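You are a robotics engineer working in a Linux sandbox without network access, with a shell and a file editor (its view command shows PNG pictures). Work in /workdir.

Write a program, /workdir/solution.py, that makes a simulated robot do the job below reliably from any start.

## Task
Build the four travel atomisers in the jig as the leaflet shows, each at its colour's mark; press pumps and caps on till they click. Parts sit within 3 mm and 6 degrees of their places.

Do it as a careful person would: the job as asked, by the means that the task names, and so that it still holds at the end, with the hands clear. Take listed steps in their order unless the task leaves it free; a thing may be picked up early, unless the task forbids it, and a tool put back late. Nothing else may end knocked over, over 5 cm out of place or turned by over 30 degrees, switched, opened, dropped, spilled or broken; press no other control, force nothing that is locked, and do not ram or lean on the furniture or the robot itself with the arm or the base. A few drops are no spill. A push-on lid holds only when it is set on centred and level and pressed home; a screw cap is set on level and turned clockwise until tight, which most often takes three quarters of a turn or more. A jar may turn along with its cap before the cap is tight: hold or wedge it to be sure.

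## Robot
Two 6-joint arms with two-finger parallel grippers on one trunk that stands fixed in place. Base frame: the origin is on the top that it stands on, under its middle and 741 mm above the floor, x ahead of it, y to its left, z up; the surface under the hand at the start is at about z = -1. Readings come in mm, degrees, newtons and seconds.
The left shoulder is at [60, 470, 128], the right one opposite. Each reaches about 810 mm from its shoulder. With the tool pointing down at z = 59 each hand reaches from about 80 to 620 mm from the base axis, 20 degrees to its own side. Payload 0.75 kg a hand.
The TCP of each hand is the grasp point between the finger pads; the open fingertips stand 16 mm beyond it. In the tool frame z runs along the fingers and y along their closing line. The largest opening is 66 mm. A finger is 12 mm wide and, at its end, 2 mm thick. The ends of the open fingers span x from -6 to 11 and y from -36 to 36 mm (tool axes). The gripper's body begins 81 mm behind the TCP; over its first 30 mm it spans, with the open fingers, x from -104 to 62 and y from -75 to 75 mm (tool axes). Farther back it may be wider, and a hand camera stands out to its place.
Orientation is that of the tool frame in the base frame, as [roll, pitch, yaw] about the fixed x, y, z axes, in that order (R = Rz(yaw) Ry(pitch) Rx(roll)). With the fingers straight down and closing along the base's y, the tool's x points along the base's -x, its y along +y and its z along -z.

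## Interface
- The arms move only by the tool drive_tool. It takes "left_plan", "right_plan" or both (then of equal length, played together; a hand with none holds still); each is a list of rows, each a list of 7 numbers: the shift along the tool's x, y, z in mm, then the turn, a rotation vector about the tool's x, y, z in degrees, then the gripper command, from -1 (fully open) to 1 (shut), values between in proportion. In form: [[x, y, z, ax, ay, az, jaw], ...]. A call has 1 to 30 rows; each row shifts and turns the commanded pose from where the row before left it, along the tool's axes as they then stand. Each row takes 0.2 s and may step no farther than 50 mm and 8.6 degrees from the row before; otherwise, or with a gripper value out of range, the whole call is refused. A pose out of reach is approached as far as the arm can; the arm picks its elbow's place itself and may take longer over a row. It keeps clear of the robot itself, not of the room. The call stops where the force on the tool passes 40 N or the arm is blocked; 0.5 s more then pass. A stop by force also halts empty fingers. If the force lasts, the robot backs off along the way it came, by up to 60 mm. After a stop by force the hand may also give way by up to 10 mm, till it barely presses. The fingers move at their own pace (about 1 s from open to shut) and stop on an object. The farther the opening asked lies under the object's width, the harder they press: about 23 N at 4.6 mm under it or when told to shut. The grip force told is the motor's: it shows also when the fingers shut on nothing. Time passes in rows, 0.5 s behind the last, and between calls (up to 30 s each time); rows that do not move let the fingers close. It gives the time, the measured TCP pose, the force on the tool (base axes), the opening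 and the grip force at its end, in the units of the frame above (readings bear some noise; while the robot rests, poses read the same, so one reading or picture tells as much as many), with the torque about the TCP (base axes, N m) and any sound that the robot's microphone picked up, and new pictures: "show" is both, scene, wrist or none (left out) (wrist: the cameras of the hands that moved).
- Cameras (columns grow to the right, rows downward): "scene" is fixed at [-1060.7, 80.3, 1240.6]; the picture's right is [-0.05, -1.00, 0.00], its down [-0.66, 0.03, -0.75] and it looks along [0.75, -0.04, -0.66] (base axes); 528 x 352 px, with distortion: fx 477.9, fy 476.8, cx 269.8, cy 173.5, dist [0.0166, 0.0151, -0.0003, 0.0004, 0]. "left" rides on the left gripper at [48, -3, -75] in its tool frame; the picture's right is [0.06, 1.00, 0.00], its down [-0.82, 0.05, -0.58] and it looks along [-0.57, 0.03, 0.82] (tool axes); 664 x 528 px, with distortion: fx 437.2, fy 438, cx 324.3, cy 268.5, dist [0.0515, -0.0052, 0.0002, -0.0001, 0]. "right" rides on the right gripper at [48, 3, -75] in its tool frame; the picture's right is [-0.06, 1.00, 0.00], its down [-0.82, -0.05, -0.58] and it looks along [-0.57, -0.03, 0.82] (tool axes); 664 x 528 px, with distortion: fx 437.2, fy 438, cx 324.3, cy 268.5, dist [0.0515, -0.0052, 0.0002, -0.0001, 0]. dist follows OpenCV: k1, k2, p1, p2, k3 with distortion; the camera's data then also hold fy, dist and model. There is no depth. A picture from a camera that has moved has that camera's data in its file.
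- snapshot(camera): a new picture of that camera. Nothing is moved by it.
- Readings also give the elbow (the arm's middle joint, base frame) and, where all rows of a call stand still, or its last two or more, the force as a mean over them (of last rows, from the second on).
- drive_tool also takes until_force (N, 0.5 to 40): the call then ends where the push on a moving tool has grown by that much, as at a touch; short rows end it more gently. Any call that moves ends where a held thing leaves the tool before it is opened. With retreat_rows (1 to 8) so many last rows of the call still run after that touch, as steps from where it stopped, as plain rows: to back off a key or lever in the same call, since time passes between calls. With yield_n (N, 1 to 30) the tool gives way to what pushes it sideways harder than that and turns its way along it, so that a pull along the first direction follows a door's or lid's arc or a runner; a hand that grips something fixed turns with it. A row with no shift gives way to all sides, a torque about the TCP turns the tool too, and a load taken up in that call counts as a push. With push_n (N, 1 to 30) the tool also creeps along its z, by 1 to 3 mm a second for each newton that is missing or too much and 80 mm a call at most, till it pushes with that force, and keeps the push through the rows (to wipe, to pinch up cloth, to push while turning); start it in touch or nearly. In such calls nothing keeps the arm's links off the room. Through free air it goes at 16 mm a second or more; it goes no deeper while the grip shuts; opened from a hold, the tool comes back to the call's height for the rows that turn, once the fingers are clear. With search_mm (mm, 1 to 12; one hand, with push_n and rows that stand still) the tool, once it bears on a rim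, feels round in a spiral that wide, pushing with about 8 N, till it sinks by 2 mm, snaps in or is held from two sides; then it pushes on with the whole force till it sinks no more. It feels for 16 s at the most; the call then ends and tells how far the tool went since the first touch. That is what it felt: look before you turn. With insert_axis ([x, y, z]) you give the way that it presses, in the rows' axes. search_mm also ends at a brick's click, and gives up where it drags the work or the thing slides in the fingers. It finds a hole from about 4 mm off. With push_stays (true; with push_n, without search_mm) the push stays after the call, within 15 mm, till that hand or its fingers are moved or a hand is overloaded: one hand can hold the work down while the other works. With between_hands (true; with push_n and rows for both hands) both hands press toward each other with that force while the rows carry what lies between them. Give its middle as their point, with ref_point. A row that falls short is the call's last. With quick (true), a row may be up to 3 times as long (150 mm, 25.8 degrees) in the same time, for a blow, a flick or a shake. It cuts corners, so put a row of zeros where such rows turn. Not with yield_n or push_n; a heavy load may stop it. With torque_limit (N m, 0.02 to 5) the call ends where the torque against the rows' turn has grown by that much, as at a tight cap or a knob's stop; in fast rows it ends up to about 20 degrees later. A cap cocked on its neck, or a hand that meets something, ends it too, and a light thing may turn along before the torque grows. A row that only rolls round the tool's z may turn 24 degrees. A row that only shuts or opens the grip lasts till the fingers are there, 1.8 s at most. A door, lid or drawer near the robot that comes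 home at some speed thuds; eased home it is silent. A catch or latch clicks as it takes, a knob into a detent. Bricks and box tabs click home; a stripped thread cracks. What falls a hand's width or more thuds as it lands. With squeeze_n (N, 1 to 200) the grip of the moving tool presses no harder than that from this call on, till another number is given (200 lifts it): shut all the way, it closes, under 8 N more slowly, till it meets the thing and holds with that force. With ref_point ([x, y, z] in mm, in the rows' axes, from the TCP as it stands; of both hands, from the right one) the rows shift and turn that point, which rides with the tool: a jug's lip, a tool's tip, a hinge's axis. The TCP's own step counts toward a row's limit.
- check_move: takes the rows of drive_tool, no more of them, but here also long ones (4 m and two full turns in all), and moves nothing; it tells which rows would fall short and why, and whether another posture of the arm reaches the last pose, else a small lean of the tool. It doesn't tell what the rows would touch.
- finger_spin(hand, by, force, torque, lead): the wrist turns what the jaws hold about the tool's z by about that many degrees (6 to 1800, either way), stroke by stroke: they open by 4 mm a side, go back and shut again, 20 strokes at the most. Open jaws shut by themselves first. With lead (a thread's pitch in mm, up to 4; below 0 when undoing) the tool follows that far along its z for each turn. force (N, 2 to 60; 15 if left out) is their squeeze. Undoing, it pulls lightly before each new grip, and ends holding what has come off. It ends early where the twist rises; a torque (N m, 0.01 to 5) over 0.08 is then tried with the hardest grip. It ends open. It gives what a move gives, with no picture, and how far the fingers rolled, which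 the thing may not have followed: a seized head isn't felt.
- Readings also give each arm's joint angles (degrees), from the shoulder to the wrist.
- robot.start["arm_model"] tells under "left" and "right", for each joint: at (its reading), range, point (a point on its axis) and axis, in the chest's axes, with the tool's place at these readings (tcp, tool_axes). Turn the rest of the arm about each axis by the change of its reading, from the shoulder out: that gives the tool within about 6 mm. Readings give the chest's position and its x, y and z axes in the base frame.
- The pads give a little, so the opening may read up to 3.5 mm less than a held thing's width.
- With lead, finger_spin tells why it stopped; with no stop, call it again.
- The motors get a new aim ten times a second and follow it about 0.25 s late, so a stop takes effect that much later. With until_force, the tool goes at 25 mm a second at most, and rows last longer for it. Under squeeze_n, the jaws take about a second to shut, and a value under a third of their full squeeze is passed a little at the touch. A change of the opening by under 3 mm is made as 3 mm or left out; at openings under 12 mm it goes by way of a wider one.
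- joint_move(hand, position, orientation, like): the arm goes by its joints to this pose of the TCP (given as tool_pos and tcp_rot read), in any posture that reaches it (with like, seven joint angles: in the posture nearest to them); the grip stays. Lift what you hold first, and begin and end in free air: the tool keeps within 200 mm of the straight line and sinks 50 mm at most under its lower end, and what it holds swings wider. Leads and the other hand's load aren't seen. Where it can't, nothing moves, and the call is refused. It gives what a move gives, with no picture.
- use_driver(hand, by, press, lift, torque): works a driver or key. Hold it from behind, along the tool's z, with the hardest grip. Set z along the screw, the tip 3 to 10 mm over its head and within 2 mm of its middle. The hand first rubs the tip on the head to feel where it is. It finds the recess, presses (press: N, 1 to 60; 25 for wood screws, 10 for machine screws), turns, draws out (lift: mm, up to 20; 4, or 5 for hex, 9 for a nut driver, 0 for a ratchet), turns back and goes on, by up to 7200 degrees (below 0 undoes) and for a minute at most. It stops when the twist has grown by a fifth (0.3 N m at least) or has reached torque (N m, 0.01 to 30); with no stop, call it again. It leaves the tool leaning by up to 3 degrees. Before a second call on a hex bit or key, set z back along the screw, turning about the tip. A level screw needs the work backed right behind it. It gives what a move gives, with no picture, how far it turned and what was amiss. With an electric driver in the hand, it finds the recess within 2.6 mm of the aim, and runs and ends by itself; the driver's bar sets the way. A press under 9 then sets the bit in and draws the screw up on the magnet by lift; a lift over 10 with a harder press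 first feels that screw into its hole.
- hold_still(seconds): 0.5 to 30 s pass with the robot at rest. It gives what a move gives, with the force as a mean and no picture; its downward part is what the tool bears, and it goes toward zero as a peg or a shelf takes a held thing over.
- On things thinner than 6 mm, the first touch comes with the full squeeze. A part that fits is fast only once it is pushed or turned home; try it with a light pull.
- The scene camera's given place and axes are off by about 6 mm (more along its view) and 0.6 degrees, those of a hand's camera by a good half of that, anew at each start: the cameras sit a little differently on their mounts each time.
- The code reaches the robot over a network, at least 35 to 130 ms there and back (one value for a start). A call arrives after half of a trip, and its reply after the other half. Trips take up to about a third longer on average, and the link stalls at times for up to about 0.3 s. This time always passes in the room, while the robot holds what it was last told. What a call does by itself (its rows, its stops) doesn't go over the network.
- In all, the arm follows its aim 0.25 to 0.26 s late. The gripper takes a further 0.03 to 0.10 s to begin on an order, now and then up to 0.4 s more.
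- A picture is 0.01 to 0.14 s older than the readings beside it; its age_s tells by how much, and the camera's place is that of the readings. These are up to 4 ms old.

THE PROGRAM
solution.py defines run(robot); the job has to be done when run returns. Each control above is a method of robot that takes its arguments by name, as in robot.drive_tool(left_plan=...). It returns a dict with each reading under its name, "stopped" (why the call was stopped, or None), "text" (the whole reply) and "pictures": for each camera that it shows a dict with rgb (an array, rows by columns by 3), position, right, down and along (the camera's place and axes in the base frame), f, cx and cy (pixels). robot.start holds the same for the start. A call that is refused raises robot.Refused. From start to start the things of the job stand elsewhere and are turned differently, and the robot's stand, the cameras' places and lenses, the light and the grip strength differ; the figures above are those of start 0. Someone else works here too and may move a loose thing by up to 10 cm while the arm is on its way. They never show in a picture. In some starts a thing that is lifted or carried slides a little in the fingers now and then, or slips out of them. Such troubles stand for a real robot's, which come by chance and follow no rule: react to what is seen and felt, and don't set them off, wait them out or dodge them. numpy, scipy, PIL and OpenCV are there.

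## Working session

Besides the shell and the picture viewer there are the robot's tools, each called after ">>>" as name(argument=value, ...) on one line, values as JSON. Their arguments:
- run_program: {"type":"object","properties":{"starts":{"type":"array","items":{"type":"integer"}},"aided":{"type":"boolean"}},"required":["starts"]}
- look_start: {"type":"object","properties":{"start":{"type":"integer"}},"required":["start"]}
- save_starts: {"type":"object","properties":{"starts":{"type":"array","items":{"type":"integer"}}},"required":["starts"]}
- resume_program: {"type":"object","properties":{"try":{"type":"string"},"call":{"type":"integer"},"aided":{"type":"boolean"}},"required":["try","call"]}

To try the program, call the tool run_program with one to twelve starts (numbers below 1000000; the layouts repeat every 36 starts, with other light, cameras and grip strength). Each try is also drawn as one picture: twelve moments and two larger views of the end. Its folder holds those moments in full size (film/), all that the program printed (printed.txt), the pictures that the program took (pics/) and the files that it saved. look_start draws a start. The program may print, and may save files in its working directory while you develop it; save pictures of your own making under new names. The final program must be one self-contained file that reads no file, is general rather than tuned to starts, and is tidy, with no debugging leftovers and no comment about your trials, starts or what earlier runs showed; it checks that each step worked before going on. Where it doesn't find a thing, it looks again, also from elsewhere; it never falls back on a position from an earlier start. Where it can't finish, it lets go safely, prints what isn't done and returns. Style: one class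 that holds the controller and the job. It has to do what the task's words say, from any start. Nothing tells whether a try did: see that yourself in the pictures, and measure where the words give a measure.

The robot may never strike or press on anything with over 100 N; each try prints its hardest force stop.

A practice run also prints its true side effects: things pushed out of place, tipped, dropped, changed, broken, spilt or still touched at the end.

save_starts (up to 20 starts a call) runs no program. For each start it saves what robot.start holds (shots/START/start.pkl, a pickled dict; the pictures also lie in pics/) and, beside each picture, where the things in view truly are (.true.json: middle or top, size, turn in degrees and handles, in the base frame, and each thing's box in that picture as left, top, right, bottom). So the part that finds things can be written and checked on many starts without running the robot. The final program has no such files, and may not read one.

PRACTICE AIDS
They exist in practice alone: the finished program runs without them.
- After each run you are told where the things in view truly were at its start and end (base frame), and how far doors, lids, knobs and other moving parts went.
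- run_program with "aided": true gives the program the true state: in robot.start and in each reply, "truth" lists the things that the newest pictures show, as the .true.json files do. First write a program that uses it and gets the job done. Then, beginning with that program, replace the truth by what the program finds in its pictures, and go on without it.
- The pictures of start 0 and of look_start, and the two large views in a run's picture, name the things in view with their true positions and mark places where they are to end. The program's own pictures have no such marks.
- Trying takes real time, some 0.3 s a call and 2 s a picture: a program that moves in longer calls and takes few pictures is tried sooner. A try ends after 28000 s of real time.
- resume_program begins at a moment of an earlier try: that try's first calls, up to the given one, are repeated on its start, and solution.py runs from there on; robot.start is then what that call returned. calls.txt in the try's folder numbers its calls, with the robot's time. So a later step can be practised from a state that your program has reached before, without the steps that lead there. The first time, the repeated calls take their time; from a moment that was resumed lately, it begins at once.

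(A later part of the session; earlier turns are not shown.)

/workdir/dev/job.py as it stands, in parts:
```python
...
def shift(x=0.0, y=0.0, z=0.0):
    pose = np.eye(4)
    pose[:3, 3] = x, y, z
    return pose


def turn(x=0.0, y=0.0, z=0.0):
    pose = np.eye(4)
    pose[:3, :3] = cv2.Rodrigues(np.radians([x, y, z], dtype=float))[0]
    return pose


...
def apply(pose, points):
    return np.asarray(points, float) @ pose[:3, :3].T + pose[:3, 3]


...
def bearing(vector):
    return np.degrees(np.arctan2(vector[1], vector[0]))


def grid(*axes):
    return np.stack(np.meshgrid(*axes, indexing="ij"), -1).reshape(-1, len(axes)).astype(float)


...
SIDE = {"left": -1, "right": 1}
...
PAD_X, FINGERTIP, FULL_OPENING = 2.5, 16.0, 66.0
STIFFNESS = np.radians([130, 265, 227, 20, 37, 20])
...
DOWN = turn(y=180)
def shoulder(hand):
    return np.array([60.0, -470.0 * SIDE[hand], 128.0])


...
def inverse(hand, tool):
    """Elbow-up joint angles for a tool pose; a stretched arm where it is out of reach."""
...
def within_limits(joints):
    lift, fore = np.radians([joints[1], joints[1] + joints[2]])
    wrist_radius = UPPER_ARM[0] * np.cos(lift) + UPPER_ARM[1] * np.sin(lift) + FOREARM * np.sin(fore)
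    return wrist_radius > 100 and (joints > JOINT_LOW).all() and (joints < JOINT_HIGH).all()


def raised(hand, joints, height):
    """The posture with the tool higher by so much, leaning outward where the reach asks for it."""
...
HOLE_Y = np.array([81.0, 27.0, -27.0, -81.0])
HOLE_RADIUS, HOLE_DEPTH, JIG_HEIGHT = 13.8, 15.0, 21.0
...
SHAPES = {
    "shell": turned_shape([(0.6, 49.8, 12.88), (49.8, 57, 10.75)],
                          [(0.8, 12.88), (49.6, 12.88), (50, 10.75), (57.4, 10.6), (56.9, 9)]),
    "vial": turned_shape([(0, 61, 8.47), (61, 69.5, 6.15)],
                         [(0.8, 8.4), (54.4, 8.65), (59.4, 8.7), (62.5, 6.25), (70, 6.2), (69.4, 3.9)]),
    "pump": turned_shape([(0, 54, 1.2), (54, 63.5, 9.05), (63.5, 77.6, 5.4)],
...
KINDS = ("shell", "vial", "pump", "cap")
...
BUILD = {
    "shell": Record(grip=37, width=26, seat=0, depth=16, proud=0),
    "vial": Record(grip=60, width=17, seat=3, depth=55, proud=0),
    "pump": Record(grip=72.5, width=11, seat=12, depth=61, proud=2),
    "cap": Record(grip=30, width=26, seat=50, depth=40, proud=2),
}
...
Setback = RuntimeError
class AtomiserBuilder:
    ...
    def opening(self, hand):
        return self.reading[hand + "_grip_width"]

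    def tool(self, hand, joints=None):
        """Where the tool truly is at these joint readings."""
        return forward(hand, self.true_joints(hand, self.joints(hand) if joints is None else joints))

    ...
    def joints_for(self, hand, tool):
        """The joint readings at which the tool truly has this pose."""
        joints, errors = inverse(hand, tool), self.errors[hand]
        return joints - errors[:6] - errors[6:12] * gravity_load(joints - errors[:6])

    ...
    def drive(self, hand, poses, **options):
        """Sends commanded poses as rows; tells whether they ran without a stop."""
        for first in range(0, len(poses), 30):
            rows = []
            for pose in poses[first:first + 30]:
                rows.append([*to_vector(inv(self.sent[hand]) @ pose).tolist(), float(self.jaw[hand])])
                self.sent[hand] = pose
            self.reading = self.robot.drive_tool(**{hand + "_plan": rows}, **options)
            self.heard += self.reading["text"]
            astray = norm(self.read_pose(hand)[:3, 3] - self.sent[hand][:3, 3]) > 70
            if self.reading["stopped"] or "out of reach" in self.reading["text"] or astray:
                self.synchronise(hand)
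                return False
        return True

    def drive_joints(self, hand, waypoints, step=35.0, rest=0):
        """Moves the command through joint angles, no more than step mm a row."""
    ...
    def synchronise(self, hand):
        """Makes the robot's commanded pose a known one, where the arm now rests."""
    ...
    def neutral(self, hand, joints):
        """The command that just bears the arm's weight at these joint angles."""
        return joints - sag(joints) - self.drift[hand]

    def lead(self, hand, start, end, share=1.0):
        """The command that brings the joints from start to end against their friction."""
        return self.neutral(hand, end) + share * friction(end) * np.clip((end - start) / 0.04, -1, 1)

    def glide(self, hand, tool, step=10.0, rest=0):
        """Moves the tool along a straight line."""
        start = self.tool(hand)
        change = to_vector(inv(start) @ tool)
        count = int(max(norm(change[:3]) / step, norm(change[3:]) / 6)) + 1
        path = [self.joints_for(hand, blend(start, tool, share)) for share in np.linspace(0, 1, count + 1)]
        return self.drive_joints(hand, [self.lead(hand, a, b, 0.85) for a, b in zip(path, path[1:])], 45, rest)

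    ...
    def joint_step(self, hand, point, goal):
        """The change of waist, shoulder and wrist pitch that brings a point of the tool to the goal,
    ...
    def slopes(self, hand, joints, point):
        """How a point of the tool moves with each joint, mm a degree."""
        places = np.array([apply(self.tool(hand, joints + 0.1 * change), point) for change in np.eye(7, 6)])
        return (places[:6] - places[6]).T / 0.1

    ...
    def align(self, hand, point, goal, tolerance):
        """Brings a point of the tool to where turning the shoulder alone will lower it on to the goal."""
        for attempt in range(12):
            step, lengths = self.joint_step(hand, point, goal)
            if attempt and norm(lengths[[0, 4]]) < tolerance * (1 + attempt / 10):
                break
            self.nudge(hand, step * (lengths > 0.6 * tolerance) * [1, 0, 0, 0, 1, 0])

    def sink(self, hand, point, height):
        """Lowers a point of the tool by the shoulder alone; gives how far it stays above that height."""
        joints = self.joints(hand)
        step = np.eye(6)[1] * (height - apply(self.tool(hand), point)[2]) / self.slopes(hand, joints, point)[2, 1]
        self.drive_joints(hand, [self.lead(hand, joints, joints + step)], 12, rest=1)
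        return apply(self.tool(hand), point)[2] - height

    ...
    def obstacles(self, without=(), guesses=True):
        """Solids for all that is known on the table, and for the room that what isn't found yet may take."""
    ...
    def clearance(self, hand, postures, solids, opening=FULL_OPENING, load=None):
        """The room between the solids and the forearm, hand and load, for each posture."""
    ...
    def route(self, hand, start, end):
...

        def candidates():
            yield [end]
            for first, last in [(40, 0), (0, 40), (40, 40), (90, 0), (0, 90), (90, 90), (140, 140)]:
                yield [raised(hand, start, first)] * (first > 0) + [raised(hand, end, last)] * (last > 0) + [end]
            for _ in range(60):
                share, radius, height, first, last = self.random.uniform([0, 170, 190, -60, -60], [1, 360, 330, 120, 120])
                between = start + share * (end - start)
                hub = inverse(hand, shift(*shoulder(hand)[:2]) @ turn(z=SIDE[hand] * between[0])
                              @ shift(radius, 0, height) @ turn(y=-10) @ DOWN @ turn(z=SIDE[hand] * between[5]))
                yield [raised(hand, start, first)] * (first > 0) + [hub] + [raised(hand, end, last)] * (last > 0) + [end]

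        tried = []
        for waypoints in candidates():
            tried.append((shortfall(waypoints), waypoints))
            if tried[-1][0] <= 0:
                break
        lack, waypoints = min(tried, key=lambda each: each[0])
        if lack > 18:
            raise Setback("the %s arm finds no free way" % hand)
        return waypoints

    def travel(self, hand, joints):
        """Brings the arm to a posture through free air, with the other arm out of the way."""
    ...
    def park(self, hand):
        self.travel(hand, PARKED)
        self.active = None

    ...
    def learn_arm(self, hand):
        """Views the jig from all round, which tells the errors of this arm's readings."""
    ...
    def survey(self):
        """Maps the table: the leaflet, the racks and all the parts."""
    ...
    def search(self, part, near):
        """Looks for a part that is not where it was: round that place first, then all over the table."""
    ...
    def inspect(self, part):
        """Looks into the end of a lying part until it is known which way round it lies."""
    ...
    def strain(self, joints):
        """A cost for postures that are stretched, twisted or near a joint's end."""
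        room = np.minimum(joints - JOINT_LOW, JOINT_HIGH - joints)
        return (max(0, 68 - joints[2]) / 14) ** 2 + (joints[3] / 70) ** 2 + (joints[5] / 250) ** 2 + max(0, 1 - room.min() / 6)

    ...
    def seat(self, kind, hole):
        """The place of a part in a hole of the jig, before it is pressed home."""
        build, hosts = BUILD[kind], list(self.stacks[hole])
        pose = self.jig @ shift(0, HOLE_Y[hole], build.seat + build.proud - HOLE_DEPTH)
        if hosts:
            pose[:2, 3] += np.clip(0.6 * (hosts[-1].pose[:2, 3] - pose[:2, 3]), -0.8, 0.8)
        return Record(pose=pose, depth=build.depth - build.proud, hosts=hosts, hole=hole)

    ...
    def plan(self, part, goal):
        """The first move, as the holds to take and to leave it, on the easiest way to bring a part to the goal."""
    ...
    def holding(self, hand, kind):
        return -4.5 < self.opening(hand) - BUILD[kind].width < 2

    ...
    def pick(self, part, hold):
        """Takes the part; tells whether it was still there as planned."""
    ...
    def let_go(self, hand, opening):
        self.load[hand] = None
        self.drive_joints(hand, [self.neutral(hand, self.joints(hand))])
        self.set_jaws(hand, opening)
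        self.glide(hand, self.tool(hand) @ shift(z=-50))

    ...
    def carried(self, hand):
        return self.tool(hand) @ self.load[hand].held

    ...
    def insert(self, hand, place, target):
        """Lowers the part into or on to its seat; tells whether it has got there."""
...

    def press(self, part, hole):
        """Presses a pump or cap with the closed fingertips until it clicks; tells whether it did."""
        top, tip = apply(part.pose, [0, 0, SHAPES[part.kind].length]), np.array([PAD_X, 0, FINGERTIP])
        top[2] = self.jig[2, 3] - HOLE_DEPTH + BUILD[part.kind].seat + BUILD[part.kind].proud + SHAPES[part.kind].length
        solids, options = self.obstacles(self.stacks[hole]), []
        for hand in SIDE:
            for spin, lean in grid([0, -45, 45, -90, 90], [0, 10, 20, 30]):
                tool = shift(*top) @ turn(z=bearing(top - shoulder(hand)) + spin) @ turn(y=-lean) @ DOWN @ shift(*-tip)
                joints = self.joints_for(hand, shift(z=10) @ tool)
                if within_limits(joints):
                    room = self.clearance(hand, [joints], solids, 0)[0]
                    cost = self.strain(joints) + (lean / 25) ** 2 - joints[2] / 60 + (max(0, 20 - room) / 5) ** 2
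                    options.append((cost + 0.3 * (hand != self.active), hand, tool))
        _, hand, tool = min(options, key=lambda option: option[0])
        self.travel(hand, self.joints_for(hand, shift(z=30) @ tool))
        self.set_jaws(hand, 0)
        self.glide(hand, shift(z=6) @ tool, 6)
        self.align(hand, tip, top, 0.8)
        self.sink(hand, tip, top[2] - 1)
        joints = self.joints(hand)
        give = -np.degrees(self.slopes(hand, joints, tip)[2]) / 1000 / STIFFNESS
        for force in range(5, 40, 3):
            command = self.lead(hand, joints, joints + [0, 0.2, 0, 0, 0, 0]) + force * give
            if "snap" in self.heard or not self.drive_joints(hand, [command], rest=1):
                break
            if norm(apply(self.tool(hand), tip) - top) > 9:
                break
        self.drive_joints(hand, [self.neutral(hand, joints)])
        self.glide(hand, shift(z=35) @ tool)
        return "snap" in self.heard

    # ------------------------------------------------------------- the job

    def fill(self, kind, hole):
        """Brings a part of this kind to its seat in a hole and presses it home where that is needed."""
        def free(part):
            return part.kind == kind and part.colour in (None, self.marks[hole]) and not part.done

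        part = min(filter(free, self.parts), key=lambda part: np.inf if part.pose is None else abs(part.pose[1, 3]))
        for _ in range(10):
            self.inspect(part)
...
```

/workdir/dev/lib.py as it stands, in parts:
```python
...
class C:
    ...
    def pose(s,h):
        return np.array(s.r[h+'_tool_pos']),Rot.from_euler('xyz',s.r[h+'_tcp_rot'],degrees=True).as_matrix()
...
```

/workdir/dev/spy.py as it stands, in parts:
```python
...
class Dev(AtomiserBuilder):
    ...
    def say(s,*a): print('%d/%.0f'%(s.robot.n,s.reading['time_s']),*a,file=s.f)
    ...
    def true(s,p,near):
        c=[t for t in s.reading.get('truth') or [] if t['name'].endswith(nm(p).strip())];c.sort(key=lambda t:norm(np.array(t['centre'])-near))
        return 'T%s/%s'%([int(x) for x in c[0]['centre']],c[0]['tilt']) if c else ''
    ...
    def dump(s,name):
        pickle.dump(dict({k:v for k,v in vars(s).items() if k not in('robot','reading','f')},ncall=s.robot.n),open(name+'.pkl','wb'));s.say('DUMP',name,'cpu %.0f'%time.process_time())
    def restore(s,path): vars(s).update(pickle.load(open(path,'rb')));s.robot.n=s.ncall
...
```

```bash
cd /workdir && cat dev/spy.py && cat dev/off.py && cat dev/v.py && cat runs/024_start0/log.txt | cut -c1-220 | tail -90
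```

```text
# logging subclass for development runs
from job import *
import job,pickle,os,time,traceback
np.set_printoptions(linewidth=200,suppress=True,precision=1)
class Spy:
    def __init__(s,robot,e): s.r=robot;s.e=e;s.start=robot.start;s.Refused=robot.Refused;s.n=0
    def __getattr__(s,name):
        def f(**k):
            r=getattr(s.r,name)(**k);s.n+=1
            odd=[l[:170] for l in r['text'].split('\n') if not l.startswith(('left_','right_','chest','time','stops so')) and 'joints allow' not in l]
            if odd: s.e.say('  !!',odd)
            return r
        return f
def nm(p): return (getattr(p,'colour',None) or '')+' '+p.kind
def tilt(P): return round(np.degrees(np.arccos(np.clip(P[2,2],-1,1))))
class Dev(AtomiserBuilder):
    def __init__(s,robot):
        super().__init__(Spy(robot,s));s.nv=0;os.makedirs('views',exist_ok=True);s.f=open('log.txt','w',buffering=1);s.ref=np.eye(4);s.ag=0
    def say(s,*a): print('%d/%.0f'%(s.robot.n,s.reading['time_s']),*a,file=s.f)
    def look(s,h):
        v=super().look(h);s.nv+=1
        d=dict(vars(v));d['rgb']=cv2.imencode('.jpg',v.rgb,[1,97])[1];d['free']=cv2.imencode('.png',v.free)[1]
        d.update(tag=traceback.extract_stack()[-2].name,truth=s.reading.get('truth'),errors=s.errors,jig=s.jig,state={k:vars(s)[k] for k in('parts','fixtures','stacks','load','marks')})
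        pickle.dump(d,open(f'views/{s.nv:03d}.pkl','wb'));return v
    def true(s,p,near):
        c=[t for t in s.reading.get('truth') or [] if t['name'].endswith(nm(p).strip())];c.sort(key=lambda t:norm(np.array(t['centre'])-near))
        return 'T%s/%s'%([int(x) for x in c[0]['centre']],c[0]['tilt']) if c else ''
    def mid(s,p,P):
        m=apply(P,[0,0,SHAPES[p.kind].length/2]);return '%s/%d %s'%(m,tilt(P),s.true(p,m))
    def dump(s,name):
        pickle.dump(dict({k:v for k,v in vars(s).items() if k not in('robot','reading','f')},ncall=s.robot.n),open(name+'.pkl','wb'));s.say('DUMP',name,'cpu %.0f'%time.process_time())
    def restore(s,path): vars(s).update(pickle.load(open(path,'rb')));s.robot.n=s.ncall
    def fit(s,*a,**k):
        r=super().fit(*a,**k);s.ag=max(s.ag,r[1]);return r
    def recognise(s,p,views,doubt):
        old=p.pose;s.ag=0;r=super().recognise(p,views,doubt);s.say('  see v%d'%s.nv,nm(p),bool(r),'%.2f'%s.ag,(p.pose-old)[:3,3],s.mid(p,p.pose));return r
    def look_in_hand(s,h,*a):
        L=s.load[h];old=L.held;s.ag=0;r=super().look_in_hand(h,*a);s.say('  hand v%d %.2f'%(s.nv,s.ag),to_vector(inv(old)@L.held)[:5],s.opening(h),s.mid(L.part,s.carried(h)));return r
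    def plan(s,p,goal):
        a,b=super().plan(p,goal);s.say('PLAN',nm(p),a.hand,a.lean,'cost %.1f %.1f room %.0f %.0f'%(a.cost,b.cost,a.room,b.room),'to',b.place.hole,b.place.pose[:2,3],tilt(b.place.pose),s.joints_for(a.hand,a.tool).astype(int),s.joints_for(a.hand,b.tool).astype(int));return a,b
    def where(s,h):
        L=s.load[h]
        return '%s F%s %s'%(to_vector(inv(s.ref)@s.carried(h))[:5],np.array(s.reading[h+'_wrist_force']).round(),s.true(L.part,s.tool(h)[:3,3])) if L else ''
    def insert(s,h,place,target):
        s.ref=target;r=super().insert(h,place,target);s.say('  INSERT',bool(r),s.where(h));return r
    def set_down(s,h,target): s.ref=target;return super().set_down(h,target)
    def align(s,h,point,goal,tol):
        n=s.robot.n;super().align(h,point,goal,tol);s.al='align n%d %.1f'%(s.robot.n-n,norm(s.joint_step(h,point,goal)[1][[0,4]]))
    def sink(s,h,*a):
        r=super().sink(h,*a);s.say('    ',vars(s).pop('al',''),'sink %.1f'%r,s.where(h));return r
    def press(s,p,hole):
        r=super().press(p,hole);s.say('  PRESS',s.active,r,s.true(p,p.pose[:3,3]));return r
    def search(s,p,near):
        s.say('SEARCH',nm(p),near);super().search(p,near);s.say('  found',p.pose is not None and s.mid(p,p.pose))
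    def survey(s):
        super().survey();m=np.array([norm(x.misfit) for x in s.jig_sightings]);s.say('SURVEY v%d'%s.nv,'cal %d %.1f %.1f'%(len(m),np.median(m),m.max()),to_vector(s.jig),list(s.fixtures),'missing',[nm(p) for p in s.parts if p.pose is None])
# offline helpers
import os,sys,pickle,time,glob,json
from job import *
from v import mont
np.set_printoptions(linewidth=200,suppress=True,precision=2,sign=' ')
def loadlog(path):
    L=pickle.load(open(path,'rb'));b=AtomiserBuilder(Record(start=L[0]['r']));V=[]
    for l in L:
        if l['r'].get('pictures'):
            b.reading=l['r'];V.append(b.make_view(l['h'],l['r']['pictures'][l['h']]))
    return b,V
def dots(im,px,c=(255,0,0),k=1):
    for p in px.reshape(-1,2):
        if abs(p).max()<5000: cv2.circle(im,(int(round((p[0]+.5)*k*16-8)),int(round((p[1]+.5)*k*16-8))),14,c,-1,cv2.LINE_AA,4)
    return im
def masked(v):
    im=v.rgb.copy();cv2.drawContours(im,cv2.findContours(v.free,cv2.RETR_LIST,cv2.CHAIN_APPROX_NONE)[0],-1,(0,255,0));return im
START=pickle.load(open('/workdir/shots/0/start.pkl','rb'))
def loadview(f,b=None):
    d=pickle.load(open(f,'rb'));d['rgb']=cv2.imdecode(d['rgb'],1);d['free']=cv2.imdecode(d['free'],0);v=Record(**d);v.file=f
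    if b is not None: b.errors=v.errors;b.jig=v.jig;b.table=-5 if v.jig is None else v.jig[2,3]-21
    return v
def views(run): return sorted(glob.glob(f'/workdir/runs/{run}/views/*.pkl'))
def builder(): return AtomiserBuilder(Record(start=START))
def loadrun(r):
    b=builder();V=[loadview(f,b) for f in views(r)];b.views=V
    if os.path.exists(f'/workdir/runs/{r}/recal.pkl'): b.errors,b.jig=pickle.load(open(f'/workdir/runs/{r}/recal.pkl','rb'));b.table=b.jig[2,3]-21
    T={}
    for v in V:
        for t in v.truth or []: T[(t['name'],)+((round(t['centre'][1]/20),) if t['name'] in('glass vial','spray pump') else ())]=t
    return b,V,{k if len(k)>1 else k[0]:t for k,t in T.items()}
RUNS=['022_start%d'%k for k in(1,3,4,12,13,14,15,17,18,19)]
def wire(b,v,im,pose,pts,c=(255,0,0)):
    L=apply(inv(b.camera(v))@pose,pts);L=L[(L[:,2]>30)&(abs(L[:,:2]).max(1)<L[:,2])];return dots(im,b.project(v,L),c)
import sys, cv2, numpy as np, pickle
def mont(ims,out,cols=3,sc=1.,labels=None):
    o=[]
    for i,im in enumerate(ims):
        im=np.ascontiguousarray(im[:,:,::-1]) if im.ndim==3 else cv2.cvtColor(im,cv2.COLOR_GRAY2BGR)
        im=cv2.resize(im,None,fx=sc,fy=sc,interpolation=cv2.INTER_AREA if sc<1 else cv2.INTER_CUBIC)
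        cv2.putText(im,str(labels[i] if labels is not None else i),(3,14),0,.5,(0,0,255),1);o.append(im)
    H=max(i.shape[0] for i in o);W=max(i.shape[1] for i in o)
    o=[np.pad(i,((0,H-i.shape[0]),(0,W-i.shape[1]),(0,0))) for i in o]
    while len(o)%cols:o.append(o[0]*0)
    cv2.imwrite(out,np.vstack([np.hstack(o[i:i+cols]) for i in range(0,len(o),cols)]))
def plot(ys,title='',W=620,H=200,xs=None):
    im=np.full((H,W,3),255,np.uint8);lo=min(map(np.min,ys));hi=max(map(np.max,ys))+1e-9
    for y,c in zip(ys,[(0,0,255),(255,0,0),(0,160,0),(0,0,0)]):
        x=np.arange(len(y))/(len(y)-1) if xs is None else (xs-xs.min())/np.ptp(xs)
        p=np.c_[10+x*(W-20),H-8-(np.array(y)-lo)/(hi-lo)*(H-30)].astype(np.int32)
        if xs is None: cv2.polylines(im,[p],False,c,1)
        for a in p: cv2.circle(im,tuple(map(int,a)),2,c,-1)
    cv2.putText(im,'%s [%.2f..%.2f]'%(title,lo,hi),(40,14),0,.5,(0,0,0),1);im[-1]=0;im[:,-1]=0;return im
93/172 SURVEY v40 cal 22 1.3 3.5 [236.1  67.3  19.8   0.    0.   -3.1] ['leaflet', 'pump rack', 'vial rack'] missing []
93/172 DUMP ready cpu 37
93/172 PLAN gold shell left 10 cost 0.1 0.0 room 13 16 to 1 [237.5  94.3] 0 [ 68  30  81 -12  64  66] [ 65  12 108  -2  49  -1]
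95/193   see v41 gold shell True 0.84 [0.3 0.1 1. ] [273.4  21.1  26.6]/0 T[274, 24, 28]/0
97/196   see v42 gold shell True 0.83 [-0.2  0.2  0.3] [273.2  21.3  26.9]/0 T[274, 24, 28]/0
101/200      align n2 0.1 sink 0.5 
104/204   hand v43 0.78 [ 0.6 -0.2 -0.7  0.2  0.8] 25.0 [273.9  22.1  49.5]/1 T[274, 24, 52]/0
107/208   hand v44 0.73 [-0.  -0.   0.2 -0.1 -0.4] 25.0 [238.1  94.9  70.5]/0 T[238, 97, 72]/1
112/213      align n3 0.4 sink 0.1 [-0.  -2.1 14.1 -9.7  0.6] F[-1.  2.  4.] T[241, 97, 49]/9
115/217   INSERT True [ 0.7 -0.1  4.5  0.1 -0.4] F[ 2. -1.  7.] T[238, 96, 39]/1
119/222   see v45 gold shell True 0.93 [ 0.1 -0.2  0.5] [237.5  94.1  33.8]/0 T[238, 96, 34]/0
119/222 DUMP shell1 cpu 37
119/222 PLAN  vial left 10 cost 0.0 0.0 room 14 42 to 1 [237.5  94.2] 0 [ 33   0 120  -2  49  -1] [ 65  10 106  -2  53  -1]
121/225   see v46  vial True 0.84 [-0.1  1.1  0.1] [355.  276.7  38.7]/0 T[356, 279, 39]/0
123/228   see v47  vial True 0.84 [ 0.1 -0.1 -0.3] [355.1 276.6  38.3]/0 T[356, 279, 39]/0
126/231      align n1 0.2 sink -0.5 
129/236   hand v48 0.82 [ 0.4  0.3  0.2  0.4 -0.3] 16.0 [355.9 275.7  85.3]/1 T[356, 278, 86]/1
132/240   hand v49 0.81 [ 0.  -0.  -0.1 -0.1  0. ] 16.0 [234.9  94.4 118.9]/0 T[235, 96, 119]/0
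141/248      align n7 0.8 sink 1.5 [-2.6  1.1 50.5 -0.1  1.3] F[-4.  5.  1.] T[238, 98, 94]/1
143/251   hand v50 0.77 [-0.   0.4 -0.1  0.4  0.1] 16.0 [238.3  94.3  75. ]/1 T[239, 96, 76]/1
144/253   INSERT True [-0.3  0.4  5.5  0.1 -0.2] F[ 0. -4.  6.] T[238, 97, 49]/0
148/258   see v51  vial True 0.70 [-0.4  0.9  0. ] [237.1  95.1  42.6]/0 T[238, 97, 43]/0
148/258 DUMP vial1 cpu 38
148/258 PLAN  pump right 30 cost 0.2 0.3 room 12 64 to 1 [237.3  94.8] 0 [ 67 -10 135   0  23   1] [73 29 75  0 42  1]
151/267   see v52  pump True 0.90 [-1.6  0.1 -0.7] [ 196.2 -145.7   42.9]/0 T[199, -144, 44]/0
153/270   see v53  pump True 0.86 [-0.1  0.1  0.1] [ 196.1 -145.7   43. ]/0 T[199, -144, 44]/0
156/272      align n1 0.2 sink 0.9 
159/278   hand v54 0.81 [-2.3  0.2  0.6  0.3  1.6] 9.8 [ 194.8 -144.6  121.3]/2 T[198, -142, 122]/0
161/282   hand v55 0.79 [ 0.3  0.2 -0.1  0.3 -0.1] 9.8 [237.7  96.  141.2]/1 T[237, 99, 142]/2
167/288      align n4 0.7 sink -1.5 [-0.9  1.6 51.5 -0.2  1. ] F[ -7. -21.  -5.] T[236, 98, 110]/1
169/290   hand v56 0.76 [-0.5 -0.5  0.1 -0.5  0.4] 9.8 [237.6  95.4  92.7]/1 T[238, 99, 93]/2
173/295      align n2 0.8 sink 0.4 [-0.2  0.1 -0.6 -0.2  0.7] F[ -6. -17.  -1.] T[238, 98, 58]/1
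173/295   INSERT True [-0.2  0.1 -0.6 -0.2  0.7] F[ -6. -17.  -1.] T[238, 98, 58]/1
177/300   see v57  pump True 0.87 [ 0.5 -0.9 -1.3] [237.7  93.8  56.4]/0 T[238, 96, 58]/0
183/316      align n1 0.5 sink 1.5 
193/325   !! ['stopped in row 2 (left hand): the force on the tool passed its limit at 43 N (the readings are from after the stop); the commanded pose is now the measured one']
196/329   PRESS left False T[239, 95, 58]/0
201/334      align n1 0.3 sink 2.2 
210/343   !! ['stopped in row 2 (left hand): the force on the tool passed its limit at 40 N (the readings are from after the stop); the commanded pose is now the measured one']
213/347   PRESS left False T[239, 95, 58]/0
220/354      align n3 0.3 sink 3.5 
225/358   !! ['heard: snap']
227/362   PRESS left True T[239, 95, 56]/0
227/362 DUMP pump1 cpu 39
230/371   see v58 gold cap True 0.83 [ 0.   3.9 -3.1] [ 416.6 -280.7    6.9]/90 T[422, -279, 12]/90
230/371 PLAN gold cap right 55 cost 1.1 1.7 room 10 30 to None [ 380. -225.] 0 [ 41  37  82 -23  85 -35] [ 58  38  86 -41  91 139]
233/378   see v59 gold cap True 0.83 [ 0.2 -3.6  0.1] [ 416.9 -284.3    7. ]/90 T[422, -279, 12]/90
235/380   see v60 gold cap True 0.85 [-0.1  0.3  0.5] [ 416.8 -283.9    7.5]/90 T[422, -279, 12]/90
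238/384      align n1 0.5 sink 0.3 
241/388   hand v61 0.98 [-2.3 -0.1  1.6  0.4 -0.1] 24.8 [ 419.  -280.9   34. ]/90 T[424, -278, 36]/90
244/395   hand v62 0.98 [ 1.8 -0.  -0.8  0.  -2. ] 24.8 [ 383.1 -224.1   44. ]/1 T[387, -221, 47]/1
246/397       sink 0.7 [-0.  -0.4 -1.3 -1.  -0.1] F[ -7. -11.   3.] T[384, -222, 23]/2
247/398       sink 2.3 [ 0.2 -0.6 -2.2 -1.3 -0.3] F[-7. -9.  7.] T[384, -222, 22]/2
251/403   see v63 gold cap True 0.82 [-0.4 -0.7 -2.7] [ 379.6 -225.7   18.1]/0 T[384, -221, 21]/0
251/403 PLAN gold cap right 30 cost 0.6 0.2 room 29 60 to 1 [237.6  94. ] 0 [  26   29   88   22   80 -137] [72 29 76  0 41  1]
256/414   see v64 gold cap True 0.88 [-1.5  1.4 -1.5] [ 378.1 -224.3   16.6]/0 T[384, -221, 21]/0
258/417   see v65 gold cap True 0.83 [ 0.2 -0.1  0.2] [ 378.3 -224.4   16.8]/0 T[384, -221, 21]/0
261/420      align n1 0.5 sink -1.9 
264/424   hand v66 0.95 [ 0.1 -0.5  1.8  0.  -5. ] 24.6 [ 380.9 -224.8   41.3]/5 T[385, -221, 44]/1
267/430   hand v67 1.00 [-0.5  0.1 -0.1  0.2  3. ] 24.6 [239.3  95.5 135.7]/3 T[238, 98, 136]/5
273/437      align n4 0.9 sink -0.4 [ 0.2 -0.6 16.6  1.4  1. ] F[ -5. -12.  -0.] T[239, 97, 96]/3
276/440      align n1 0.8 sink 6.8 [2.  1.3 5.8 0.5 0.3] F[ -4. -13.   4.] T[237, 98, 86]/1
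276/440   INSERT False [2.  1.3 5.8 0.5 0.3] F[ -4. -13.   4.] T[237, 98, 86]/1
278/443   hand v68 0.94 [ 0.5 -0.   0.2 -0.1 -3.4] 24.6 [236.6  96.8 137.6]/3 T[236, 100, 138]/2
281/447      align n1 0.7 sink 2.3 [ 0.8  1.1 19.3  0.3  0.3] F[1. 1. 6.] T[237, 97, 99]/5
284/450      align n1 0.4 sink 3.1 [1.2 0.3 2.1 0.1 0.2] F[-0.  0.  5.] T[238, 98, 82]/4
284/450   INSERT True [1.2 0.3 2.1 0.1 0.2] F[-0.  0.  5.] T[238, 98, 82]/4
288/455   see v69 gold cap True 0.89 [ 0.8  0.1 -1.4] [238.5  94.1  77.4]/0 T[238, 96, 79]/0
294/470      align n1 0.6 sink 4.1 
306/483   PRESS left False T[238, 95, 79]/0
311/489      align n1 0.6 sink 2.2 
318/495   !! ['heard: snap']
320/498   PRESS left True T[238, 96, 77]/0
320/498 DUMP cap1 cpu 42
323/505   see v70 teal shell False 0.43 [0. 0. 0.] [  9.  175.5  12. ]/90 T[31, 163, 28]/0
323/505 SEARCH teal shell [  9.  175.5  12. ]
325/508   found [ 30.1 161.8  27.2]/0 T[31, 163, 28]/0
325/508 PLAN teal shell left 0 cost 0.1 0.1 room 26 17 to 2 [234.6  40.4] 0 [ 95   2 124  -2  54  28] [ 68  26  85  -2  67 -16]
```

```bash
cd /workdir && python - <<'E'
import re
s=open('dev/job.py').read()
old=s[s.index("        def candidates():"):s.index("        tried = []\n        for waypoints in candidates()")]
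new='''        def by_way_of(first, hubs, last):
            return ([raised(hand, start, first)] if first > 0 else []) + hubs + (
                [raised(hand, end, last)] if last > 0 else []) + [end]

        def candidates():
            for first, last in [(0, 0), (40, 0), (0, 40), (40, 40), (90, 0), (0, 90), (90, 90), (140, 140)]:
                yield by_way_of(first, [], last)
            for _ in range(60):
                share, radius, height, first, last = self.random.uniform([0, 170, 190, -60, -60], [1, 360, 330, 120, 120])
                between = start + share * (end - start)
                hub = inverse(hand, shift(*shoulder(hand)[:2]) @ turn(z=SIDE[hand] * between[0])
                              @ shift(radius, 0, height) @ turn(y=-10) @ DOWN @ turn(z=SIDE[hand] * between[5]))
                yield by_way_of(first, [hub], last)

'''
s=s.replace(old,new)
open('dev/job.py','w').write(s)
E
cat > solution.py <<'E'
import sys; sys.path.insert(0,'/workdir/dev')
from spy import *
class X(Dev):
    tr=None
    def drive(s,h,*a,**k):
        r=super().drive(h,*a,**k)
        if s.tr is not None:
            T=[t for t in s.reading['truth'] if norm(np.array(t['centre'][:2])-s.tr[:2])<12]
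            s.say('tip',apply(s.tool(h),[PAD_X,0,16])-s.tr,'z',s.tool(h)[:2,2]*57.3,'F',np.array(s.reading[h+'_wrist_force']).round(),[(t['name'][-5:],t['centre'],t['tilt']) for t in T if 'vial' not in t['name']])
        return r
def run(robot):
    s=X(robot);s.restore('/workdir/runs/024_start0/pump1.pkl');s.robot.n=177;s.active='right'
    s.jaw={h:1-2*s.opening(h)/66 for h in SIDE}
    for h in SIDE: s.synchronise(h)
    p=s.stacks[1][-1];s.tr=apply(p.pose,[0,0,77.6]);s.tr[2]=s.jig[2,3]-15+14+77.6
    for i in range(3):
        s.heard=''
        if s.press(p,1): break
E
ls runs/024_start0 runs/019_start0; sed -n 170,180p runs/024_start0/calls.txt | cut -c1-200
```

```text
runs/019_start0:
calls.txt
film
film.png
log.txt
pics
pressed.pkl
printed.txt
seen.pkl
solution.py
views

runs/024_start0:
calls.txt
cap1.pkl
film
film.png
log.txt
pics
printed.txt
pump1.pkl
ready.pkl
shell1.pkl
solution.py
vial1.pkl
views
170 292.1 s drive_tool
171 292.9 s drive_tool
172 293.9 s drive_tool
173 295.1 s drive_tool
174 295.9 s drive_tool
175 297.3 s drive_tool
176 299.1 s drive_tool
177 300.1 s drive_tool
178 305.9 s drive_tool
179 310.3 s drive_tool
180 311.9 s drive_tool
```

>>> resume_program(try="024_start0", call=177, aided=true)

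```text
start 0: the program ran to its end; ended at 342 s after 31 calls; force stops 1, the hardest at 40 N; side effects: none; picture: runs/025_start0/film.png
truly, at the start (base frame, mm): pink shell middle [370.0, 182.0, 28.0], turned -75.0 degrees; glass vial middle [373.0, 422.0, 39.0], turned -97.0 degrees; gold shell middle [274.0, 24.0, 28.0], turned 26.0 degrees; glass vial middle [367.0, 374.0, 39.0], turned -97.0 degrees; teal shell middle [31.0, 163.0, 28.0], turned -152.0 degrees; glass vial middle [361.0, 326.0, 39.0], turned -97.0 degrees; purple shell middle [122.0, 101.0, 28.0], turned -63.0 degrees; glass vial middle [356.0, 279.0, 39.0], turned -97.0 degrees; spray pump middle [199.0, -144.0, 44.0], turned -59.0 degrees; pink cap middle [66.0, -256.0, 12.0], turned -15.0 degrees; spray pump middle [224.0, -186.0, 44.0], turned -59.0 degrees; gold cap middle [422.0, -279.0, 12.0], turned -151.0 degrees; spray pump middle [248.0, -227.0, 44.0], turned -59.0 degrees; teal cap middle [343.0, 24.0, 12.0], turned -49.0 degrees; spray pump middle [273.0, -268.0, 44.0], turned -59.0 degrees; purple cap middle [311.0, 86.0, 12.0], turned -4.0 degrees
truly, at the end (base frame, mm): pink shell middle [370.0, 182.0, 28.0], turned -75.0 degrees; glass vial middle [373.0, 422.0, 39.0], turned -97.0 degrees; gold shell middle [238.0, 96.0, 34.0], turned -32.0 degrees; glass vial middle [367.0, 374.0, 39.0], turned -97.0 degrees; teal shell middle [31.0, 163.0, 28.0], turned -152.0 degrees; glass vial middle [361.0, 327.0, 39.0], turned -97.0 degrees; purple shell middle [122.0, 101.0, 28.0], turned -63.0 degrees; glass vial middle [238.0, 96.0, 43.0], turned -130.0 degrees; spray pump middle [238.0, 96.0, 56.0], turned -49.0 degrees; pink cap middle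 [66.0, -256.0, 12.0], turned -15.0 degrees; spray pump middle [224.0, -186.0, 44.0], turned -59.0 degrees; gold cap middle [422.0, -279.0, 12.0], turned -151.0 degrees; spray pump middle [248.0, -227.0, 44.0], turned -59.0 degrees; teal cap middle [343.0, 24.0, 12.0], turned -49.0 degrees; spray pump middle [273.0, -268.0, 44.0], turned -59.0 degrees; purple cap middle [311.0, 86.0, 12.0], turned -4.0 degrees
```

```bash
cd /workdir && cut -c1-200 runs/025_start0/log.txt | sed 's/\.0,/,/g;s/\.0\]/]/g'
```

```text
180/308 tip [  28.5 -602.6  158.5] z [ 3.5 -1. ] F [12. -1.  7.] [('shell', [238, 96, 34], 0), (' pump', [238, 96, 58], 0)]
181/312 tip [ 0.3  1.8 34.7] z [ 4.4 -9.5] F [-5. 13. -4.] [('shell', [238, 96, 34], 0), (' pump', [238, 96, 58], 0)]
182/313 tip [ 0.1 -0.1 34.3] z [ 4.6 -9.6] F [-5. 13. -4.] [('shell', [238, 96, 34], 0), (' pump', [238, 96, 58], 0)]
183/315 tip [-0.4  0.2 10.9] z [ 4.6 -9.5] F [ 2. -2.  7.] [('shell', [238, 96, 34], 0), (' pump', [238, 96, 58], 0)]
184/316 tip [ 0.3 -1.3 10.7] z [ 4.7 -9.9] F [  5. -10.   2.] [('shell', [238, 96, 34], 0), (' pump', [238, 96, 58], 0)]
185/317 tip [-0.4 -1.6  2.2] z [ 4.2 -9. ] F [-2.  5.  0.] [('shell', [238, 96, 34], 0), (' pump', [238, 96, 58], 0)]
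185/317      align n1 0.8 sink 3.2 
186/318 tip [-0.9  0.   0.5] z [ 4.  -8.5] F [1. 2. 3.] [('shell', [238, 96, 34], 0), (' pump', [238, 96, 58], 0)]
187/319 tip [-1.5  0.4  0.1] z [ 3.9 -8.3] F [ 2. -2.  7.] [('shell', [238, 96, 34], 0), (' pump', [238, 96, 58], 2)]
188/320 tip [-1.9  1.1 -0.4] z [ 3.8 -8.1] F [ 1. -2.  9.] [('shell', [238, 96, 34], 0), (' pump', [239, 94, 57], 5)]
189/321 tip [-2.   1.4 -0.9] z [ 3.8 -8.1] F [  5. -10.  17.] [('shell', [238, 96, 34], 0), (' pump', [238, 95, 57], 6)]
190/322 tip [-2.3  2.  -0.9] z [ 3.7 -7.9] F [ 2. -4. 18.] [('shell', [238, 96, 34], 0), (' pump', [238, 95, 57], 6)]
191/323 tip [-2.3  2.6 -0.9] z [ 3.7 -7.9] F [  6. -12.  25.] [('shell', [238, 96, 34], 0), (' pump', [238, 95, 57], 6)]
192/324 tip [-2.4  3.  -0.9] z [ 3.6 -7.8] F [ 4. -4. 25.] [('shell', [238, 96, 34], 0), (' pump', [238, 95, 57], 6)]
193/325 tip [-3.2  3.7 -1.2] z [ 3.6 -7.6] F [ 1. -3. 28.] [('shell', [238, 97, 34], 1), (' pump', [238, 96, 57], 7)]
194/325   !! ['stopped in row 2 (left hand): the force on the tool passed its limit at 40 N (the readings are from after the stop); the commanded pose is now the measured one']
195/327 tip [-3.4  4.1 -0.8] z [ 3.4 -7.6] F [-1.  0. -4.] [('shell', [238, 96, 34], 0), (' pump', [238, 95, 58], 4)]
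196/328 tip [-2.3  2.  -0.2] z [ 3.7 -8.1] F [-1.  1. -7.] [('shell', [238, 96, 34], 0), (' pump', [238, 95, 58], 0)]
197/330 tip [-0.2  0.8 38.7] z [ 4.4 -9.3] F [-1.  0. -9.] [('shell', [238, 96, 34], 0), (' pump', [238, 95, 58], 0)]
197/330   PRESS left False T[238, 95, 58]/0
198/330 tip [-0.7  0.7 34.7] z [ 4.5 -9.5] F [ 2. -2.  7.] [('shell', [238, 96, 34], 0), (' pump', [238, 95, 58], 0)]
199/332 tip [-0.8  0.8 34.5] z [ 4.5 -9.5] F [ 2. -3.  7.] [('shell', [238, 96, 34], 0), (' pump', [238, 95, 58], 0)]
200/333 tip [-0.8  0.1 10.7] z [ 4.5 -9.6] F [ 0. -3.  7.] [('shell', [238, 96, 34], 0), (' pump', [238, 95, 58], 0)]
201/334 tip [ 0.6  0.7 10.5] z [ 4.6 -9.5] F [-1.  1. -1.] [('shell', [238, 96, 34], 0), (' pump', [238, 95, 58], 0)]
202/335 tip [ 0.2 -1.2 10.7] z [  4.5 -10. ] F [ 2. -4.  1.] [('shell', [238, 96, 34], 0), (' pump', [238, 95, 58], 0)]
203/336 tip [-0.  -0.8  1.3] z [ 4.1 -8.8] F [-1.  4.  2.] [('shell', [238, 96, 34], 0), (' pump', [238, 95, 58], 0)]
203/336      align n2 0.7 sink 2.3 
204/337 tip [ 0.3 -0.6  0.4] z [ 4.1 -8.7] F [ 1. -0.  7.] [('shell', [238, 96, 34], 0), (' pump', [238, 95, 58], 0)]
205/338 tip [-0.1  0.8 -0.1] z [ 4.  -8.3] F [ 0. -1.  8.] [('shell', [238, 96, 34], 0), (' pump', [238, 94, 57], 4)]
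206/338   !! ['heard: snap']
206/339 tip [-0.8  1.6 -1.2] z [ 3.9 -8.1] F [ 2. -5. 13.] [('shell', [238, 96, 34], 0), (' pump', [238, 96, 57], 4)]
207/340 tip [-0.9  1.5 -0.8] z [ 3.9 -8.2] F [ 1. -2. -4.] [('shell', [238, 96, 34], 0), (' pump', [237, 97, 57], 1)]
208/342 tip [-0.3  0.6 36.6] z [ 4.3 -9.1] F [  0.   1. -10.] [('shell', [238, 96, 34], 0), (' pump', [238, 96, 56], 0)]
208/342   PRESS left True T[238, 96, 56]/0
```

```bash
cd /workdir
python - <<'E'
s=open('dev/job.py').read()
old=s[s.index("    def press(self, part, hole):"):]
new='''    def press(self, part, hole):
        """Presses a pump or cap with the level fingertips until it clicks; tells whether it did."""
        build, tip = BUILD[part.kind], np.array([PAD_X, 0, FINGERTIP])
        top = apply(part.pose, [0, 0, SHAPES[part.kind].length])
        top[2] = self.jig[2, 3] - HOLE_DEPTH + build.seat + build.proud + SHAPES[part.kind].length
        solids, options, opening = self.obstacles(self.stacks[hole]), [], 0.75 * build.width - 4
        for hand in SIDE:
            for spin, lean in grid(np.arange(-90, 91, 30), [0, 5, 10, 20]):
                tool = shift(*top) @ turn(z=bearing(top - shoulder(hand)) + spin) @ turn(y=-lean) @ DOWN @ shift(*-tip)
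                joints = self.joints_for(hand, shift(z=10) @ tool)
                if within_limits(joints):
                    room = self.clearance(hand, [joints], solids, opening)[0]
                    cost = self.strain(joints) + lean - joints[2] / 60 + (max(0, 20 - room) / 5) ** 2
                    options.append((cost + 0.3 * (hand != self.active), hand, tool))
        _, hand, tool = min(options, key=lambda option: option[0])
        self.jaw[hand] = 1 - 2 * opening / FULL_OPENING
        self.travel(hand, self.joints_for(hand, shift(z=25) @ tool))
        self.glide(hand, shift(z=5) @ tool, 6)
        self.align(hand, tip, top, 0.7)
        self.sink(hand, tip, top[2] - 1)
        joints, touch = self.joints(hand), apply(self.tool(hand), tip)
        give = -np.degrees(self.slopes(hand, joints, tip)[2]) / 1000 / STIFFNESS
        command = self.lead(hand, joints, joints + [0, 0.2, 0, 0, 0, 0])
        for force in (6, 11, 16, 20, 24, 27, 30, 33, 36, 39):
            if "snap" in self.heard or not self.drive_joints(hand, [command + force * give], rest=1):
                break
            now = apply(self.tool(hand), tip)
            if norm(now - top) > 9:
                break
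            command += 0.8 * self.joint_step(hand, tip, np.append(touch[:2], now[2]))[0]
        self.drive_joints(hand, [self.neutral(hand, joints)])
        self.glide(hand, shift(z=30) @ tool)
        return "snap" in self.heard

    # ------------------------------------------------------------- the job

    def fill(self, kind, hole):
        """Brings a part of this kind to its seat in a hole and presses it home where that is needed."""
        def free(part):
            return part.kind == kind and part.colour in (None, self.marks[hole]) and not part.done

        part = min(filter(free, self.parts), key=lambda part: np.inf if part.pose is None else abs(part.pose[1, 3]))
        for _ in range(10):
            self.inspect(part)
            if part.pose is None:
                raise Setback("the %s is not found" % kind)
            self.heard = ""
            if not any(part is other for other in self.stacks[hole]):
                take, leave = self.plan(part, self.seat(kind, hole))
                if self.pick(part, take):
                    self.place(part, leave)
            if any(part is other for other in self.stacks[hole]):
                part.done = not BUILD[kind].proud or "snap" in self.heard or self.press(part, hole)
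                if part.done:
                    return
        raise Setback("the %s is not in its place" % kind)

    def prepare(self):
        for hand in SIDE:
            self.synchronise(hand)
            self.park(hand)
        for hand in SIDE:
            self.learn_arm(hand)
        self.survey()

    def waiting(self, kind):
        """The holes whose next part is of this kind, the farthest from the supply first."""
        holes = [hole for hole, stack in enumerate(self.stacks) if sum(part.done for part in stack) == KINDS.index(kind)]
        supply = self.fixtures.get(kind + " rack", shift(*shoulder("left" if kind == "shell" else "right")))
        return sorted(holes, key=lambda hole: -norm(apply(self.jig, [0, HOLE_Y[hole], 0]) - supply[:3, 3]))

    def recover(self):
        """Finds again what has slipped out of the fingers."""
        for hand, load in self.load.items():
            if load and not self.holding(hand, load.part.kind):
                place = self.carried(hand)[:3, 3]
                self.let_go(hand, 30)
                self.search(load.part, place)

    def build(self):
        for kind in KINDS:
            for _ in range(3):
                for hole in self.waiting(kind):
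                    try:
                        self.fill(kind, hole)
                    except Setback as setback:
                        print("Setback:", setback)
                        self.recover()
        self.park(self.active)
'''
s=s.replace(old,new)
s=s.replace('''            if self.reading["stopped"] or "out of reach" in self.reading["text"] or astray:
                self.synchronise(hand)
                return False
        return True
''','''            stopped = self.reading["stopped"] or "out of reach" in self.reading["text"] or astray
            if stopped:
                self.synchronise(hand)
            if self.load[hand] and not self.holding(hand, self.load[hand].part.kind):
                raise Setback("the %s has slipped out of the fingers" % self.load[hand].part.kind)
            if stopped:
                return False
        return True
''')
open('dev/job.py','w').write(s)
s=open('dev/spy.py').read()
s=s.replace('''    def press(s,p,hole):
        r=super().press(p,hole);s.say('  PRESS',s.active,r,s.true(p,p.pose[:3,3]));return r
''','''    tr=None
    def drive(s,h,*a,**k):
        r=super().drive(h,*a,**k)
        if s.tr is not None and traceback.extract_stack()[-3].name=='press':
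            s.say('     tip',apply(s.tool(h),[PAD_X,0,16])-s.tr[1],'z',s.tool(h)[:2,2]*57.3,'F',np.array(s.reading[h+'_wrist_force']).round(),s.true(s.tr[0],s.tr[1]))
        return r
    def press(s,p,hole):
        top=p.pose[:3,3].copy();top[2]=s.jig[2,3]-15+BUILD[p.kind].seat+2+SHAPES[p.kind].length;s.tr=p,top
        r=super().press(p,hole);s.tr=None;s.say('  PRESS',p.kind,s.active,r,s.opening(s.active),s.joints(s.active).astype(int),s.true(p,p.pose[:3,3]));return r
    def fill(s,kind,hole):
        try: super().fill(kind,hole);s.dump(f'{kind}{hole}')
        except Setback as e: s.say('SETBACK',e);s.dump('setback%d'%s.robot.n);raise
''')
s+='''def main(robot,resume=None,cls=Dev):
    s=cls(robot)
    try:
        if resume: s.restore('/workdir/runs/'+resume+'.pkl');s.recover()
        else: s.prepare();s.dump('ready')
        s.build()
    except Exception: s.say('CRASH',traceback.format_exc()[-900:])
    s.say('END',[sum(p.done for p in st) for st in s.stacks])
'''
open('dev/spy.py','w').write(s)
E
cat > solution.py <<'E'
import sys; sys.path.insert(0,'/workdir/dev')
from spy import *
def run(robot): main(robot)
E
cd dev && python -c "import spy"
```

```text
(no output)
```

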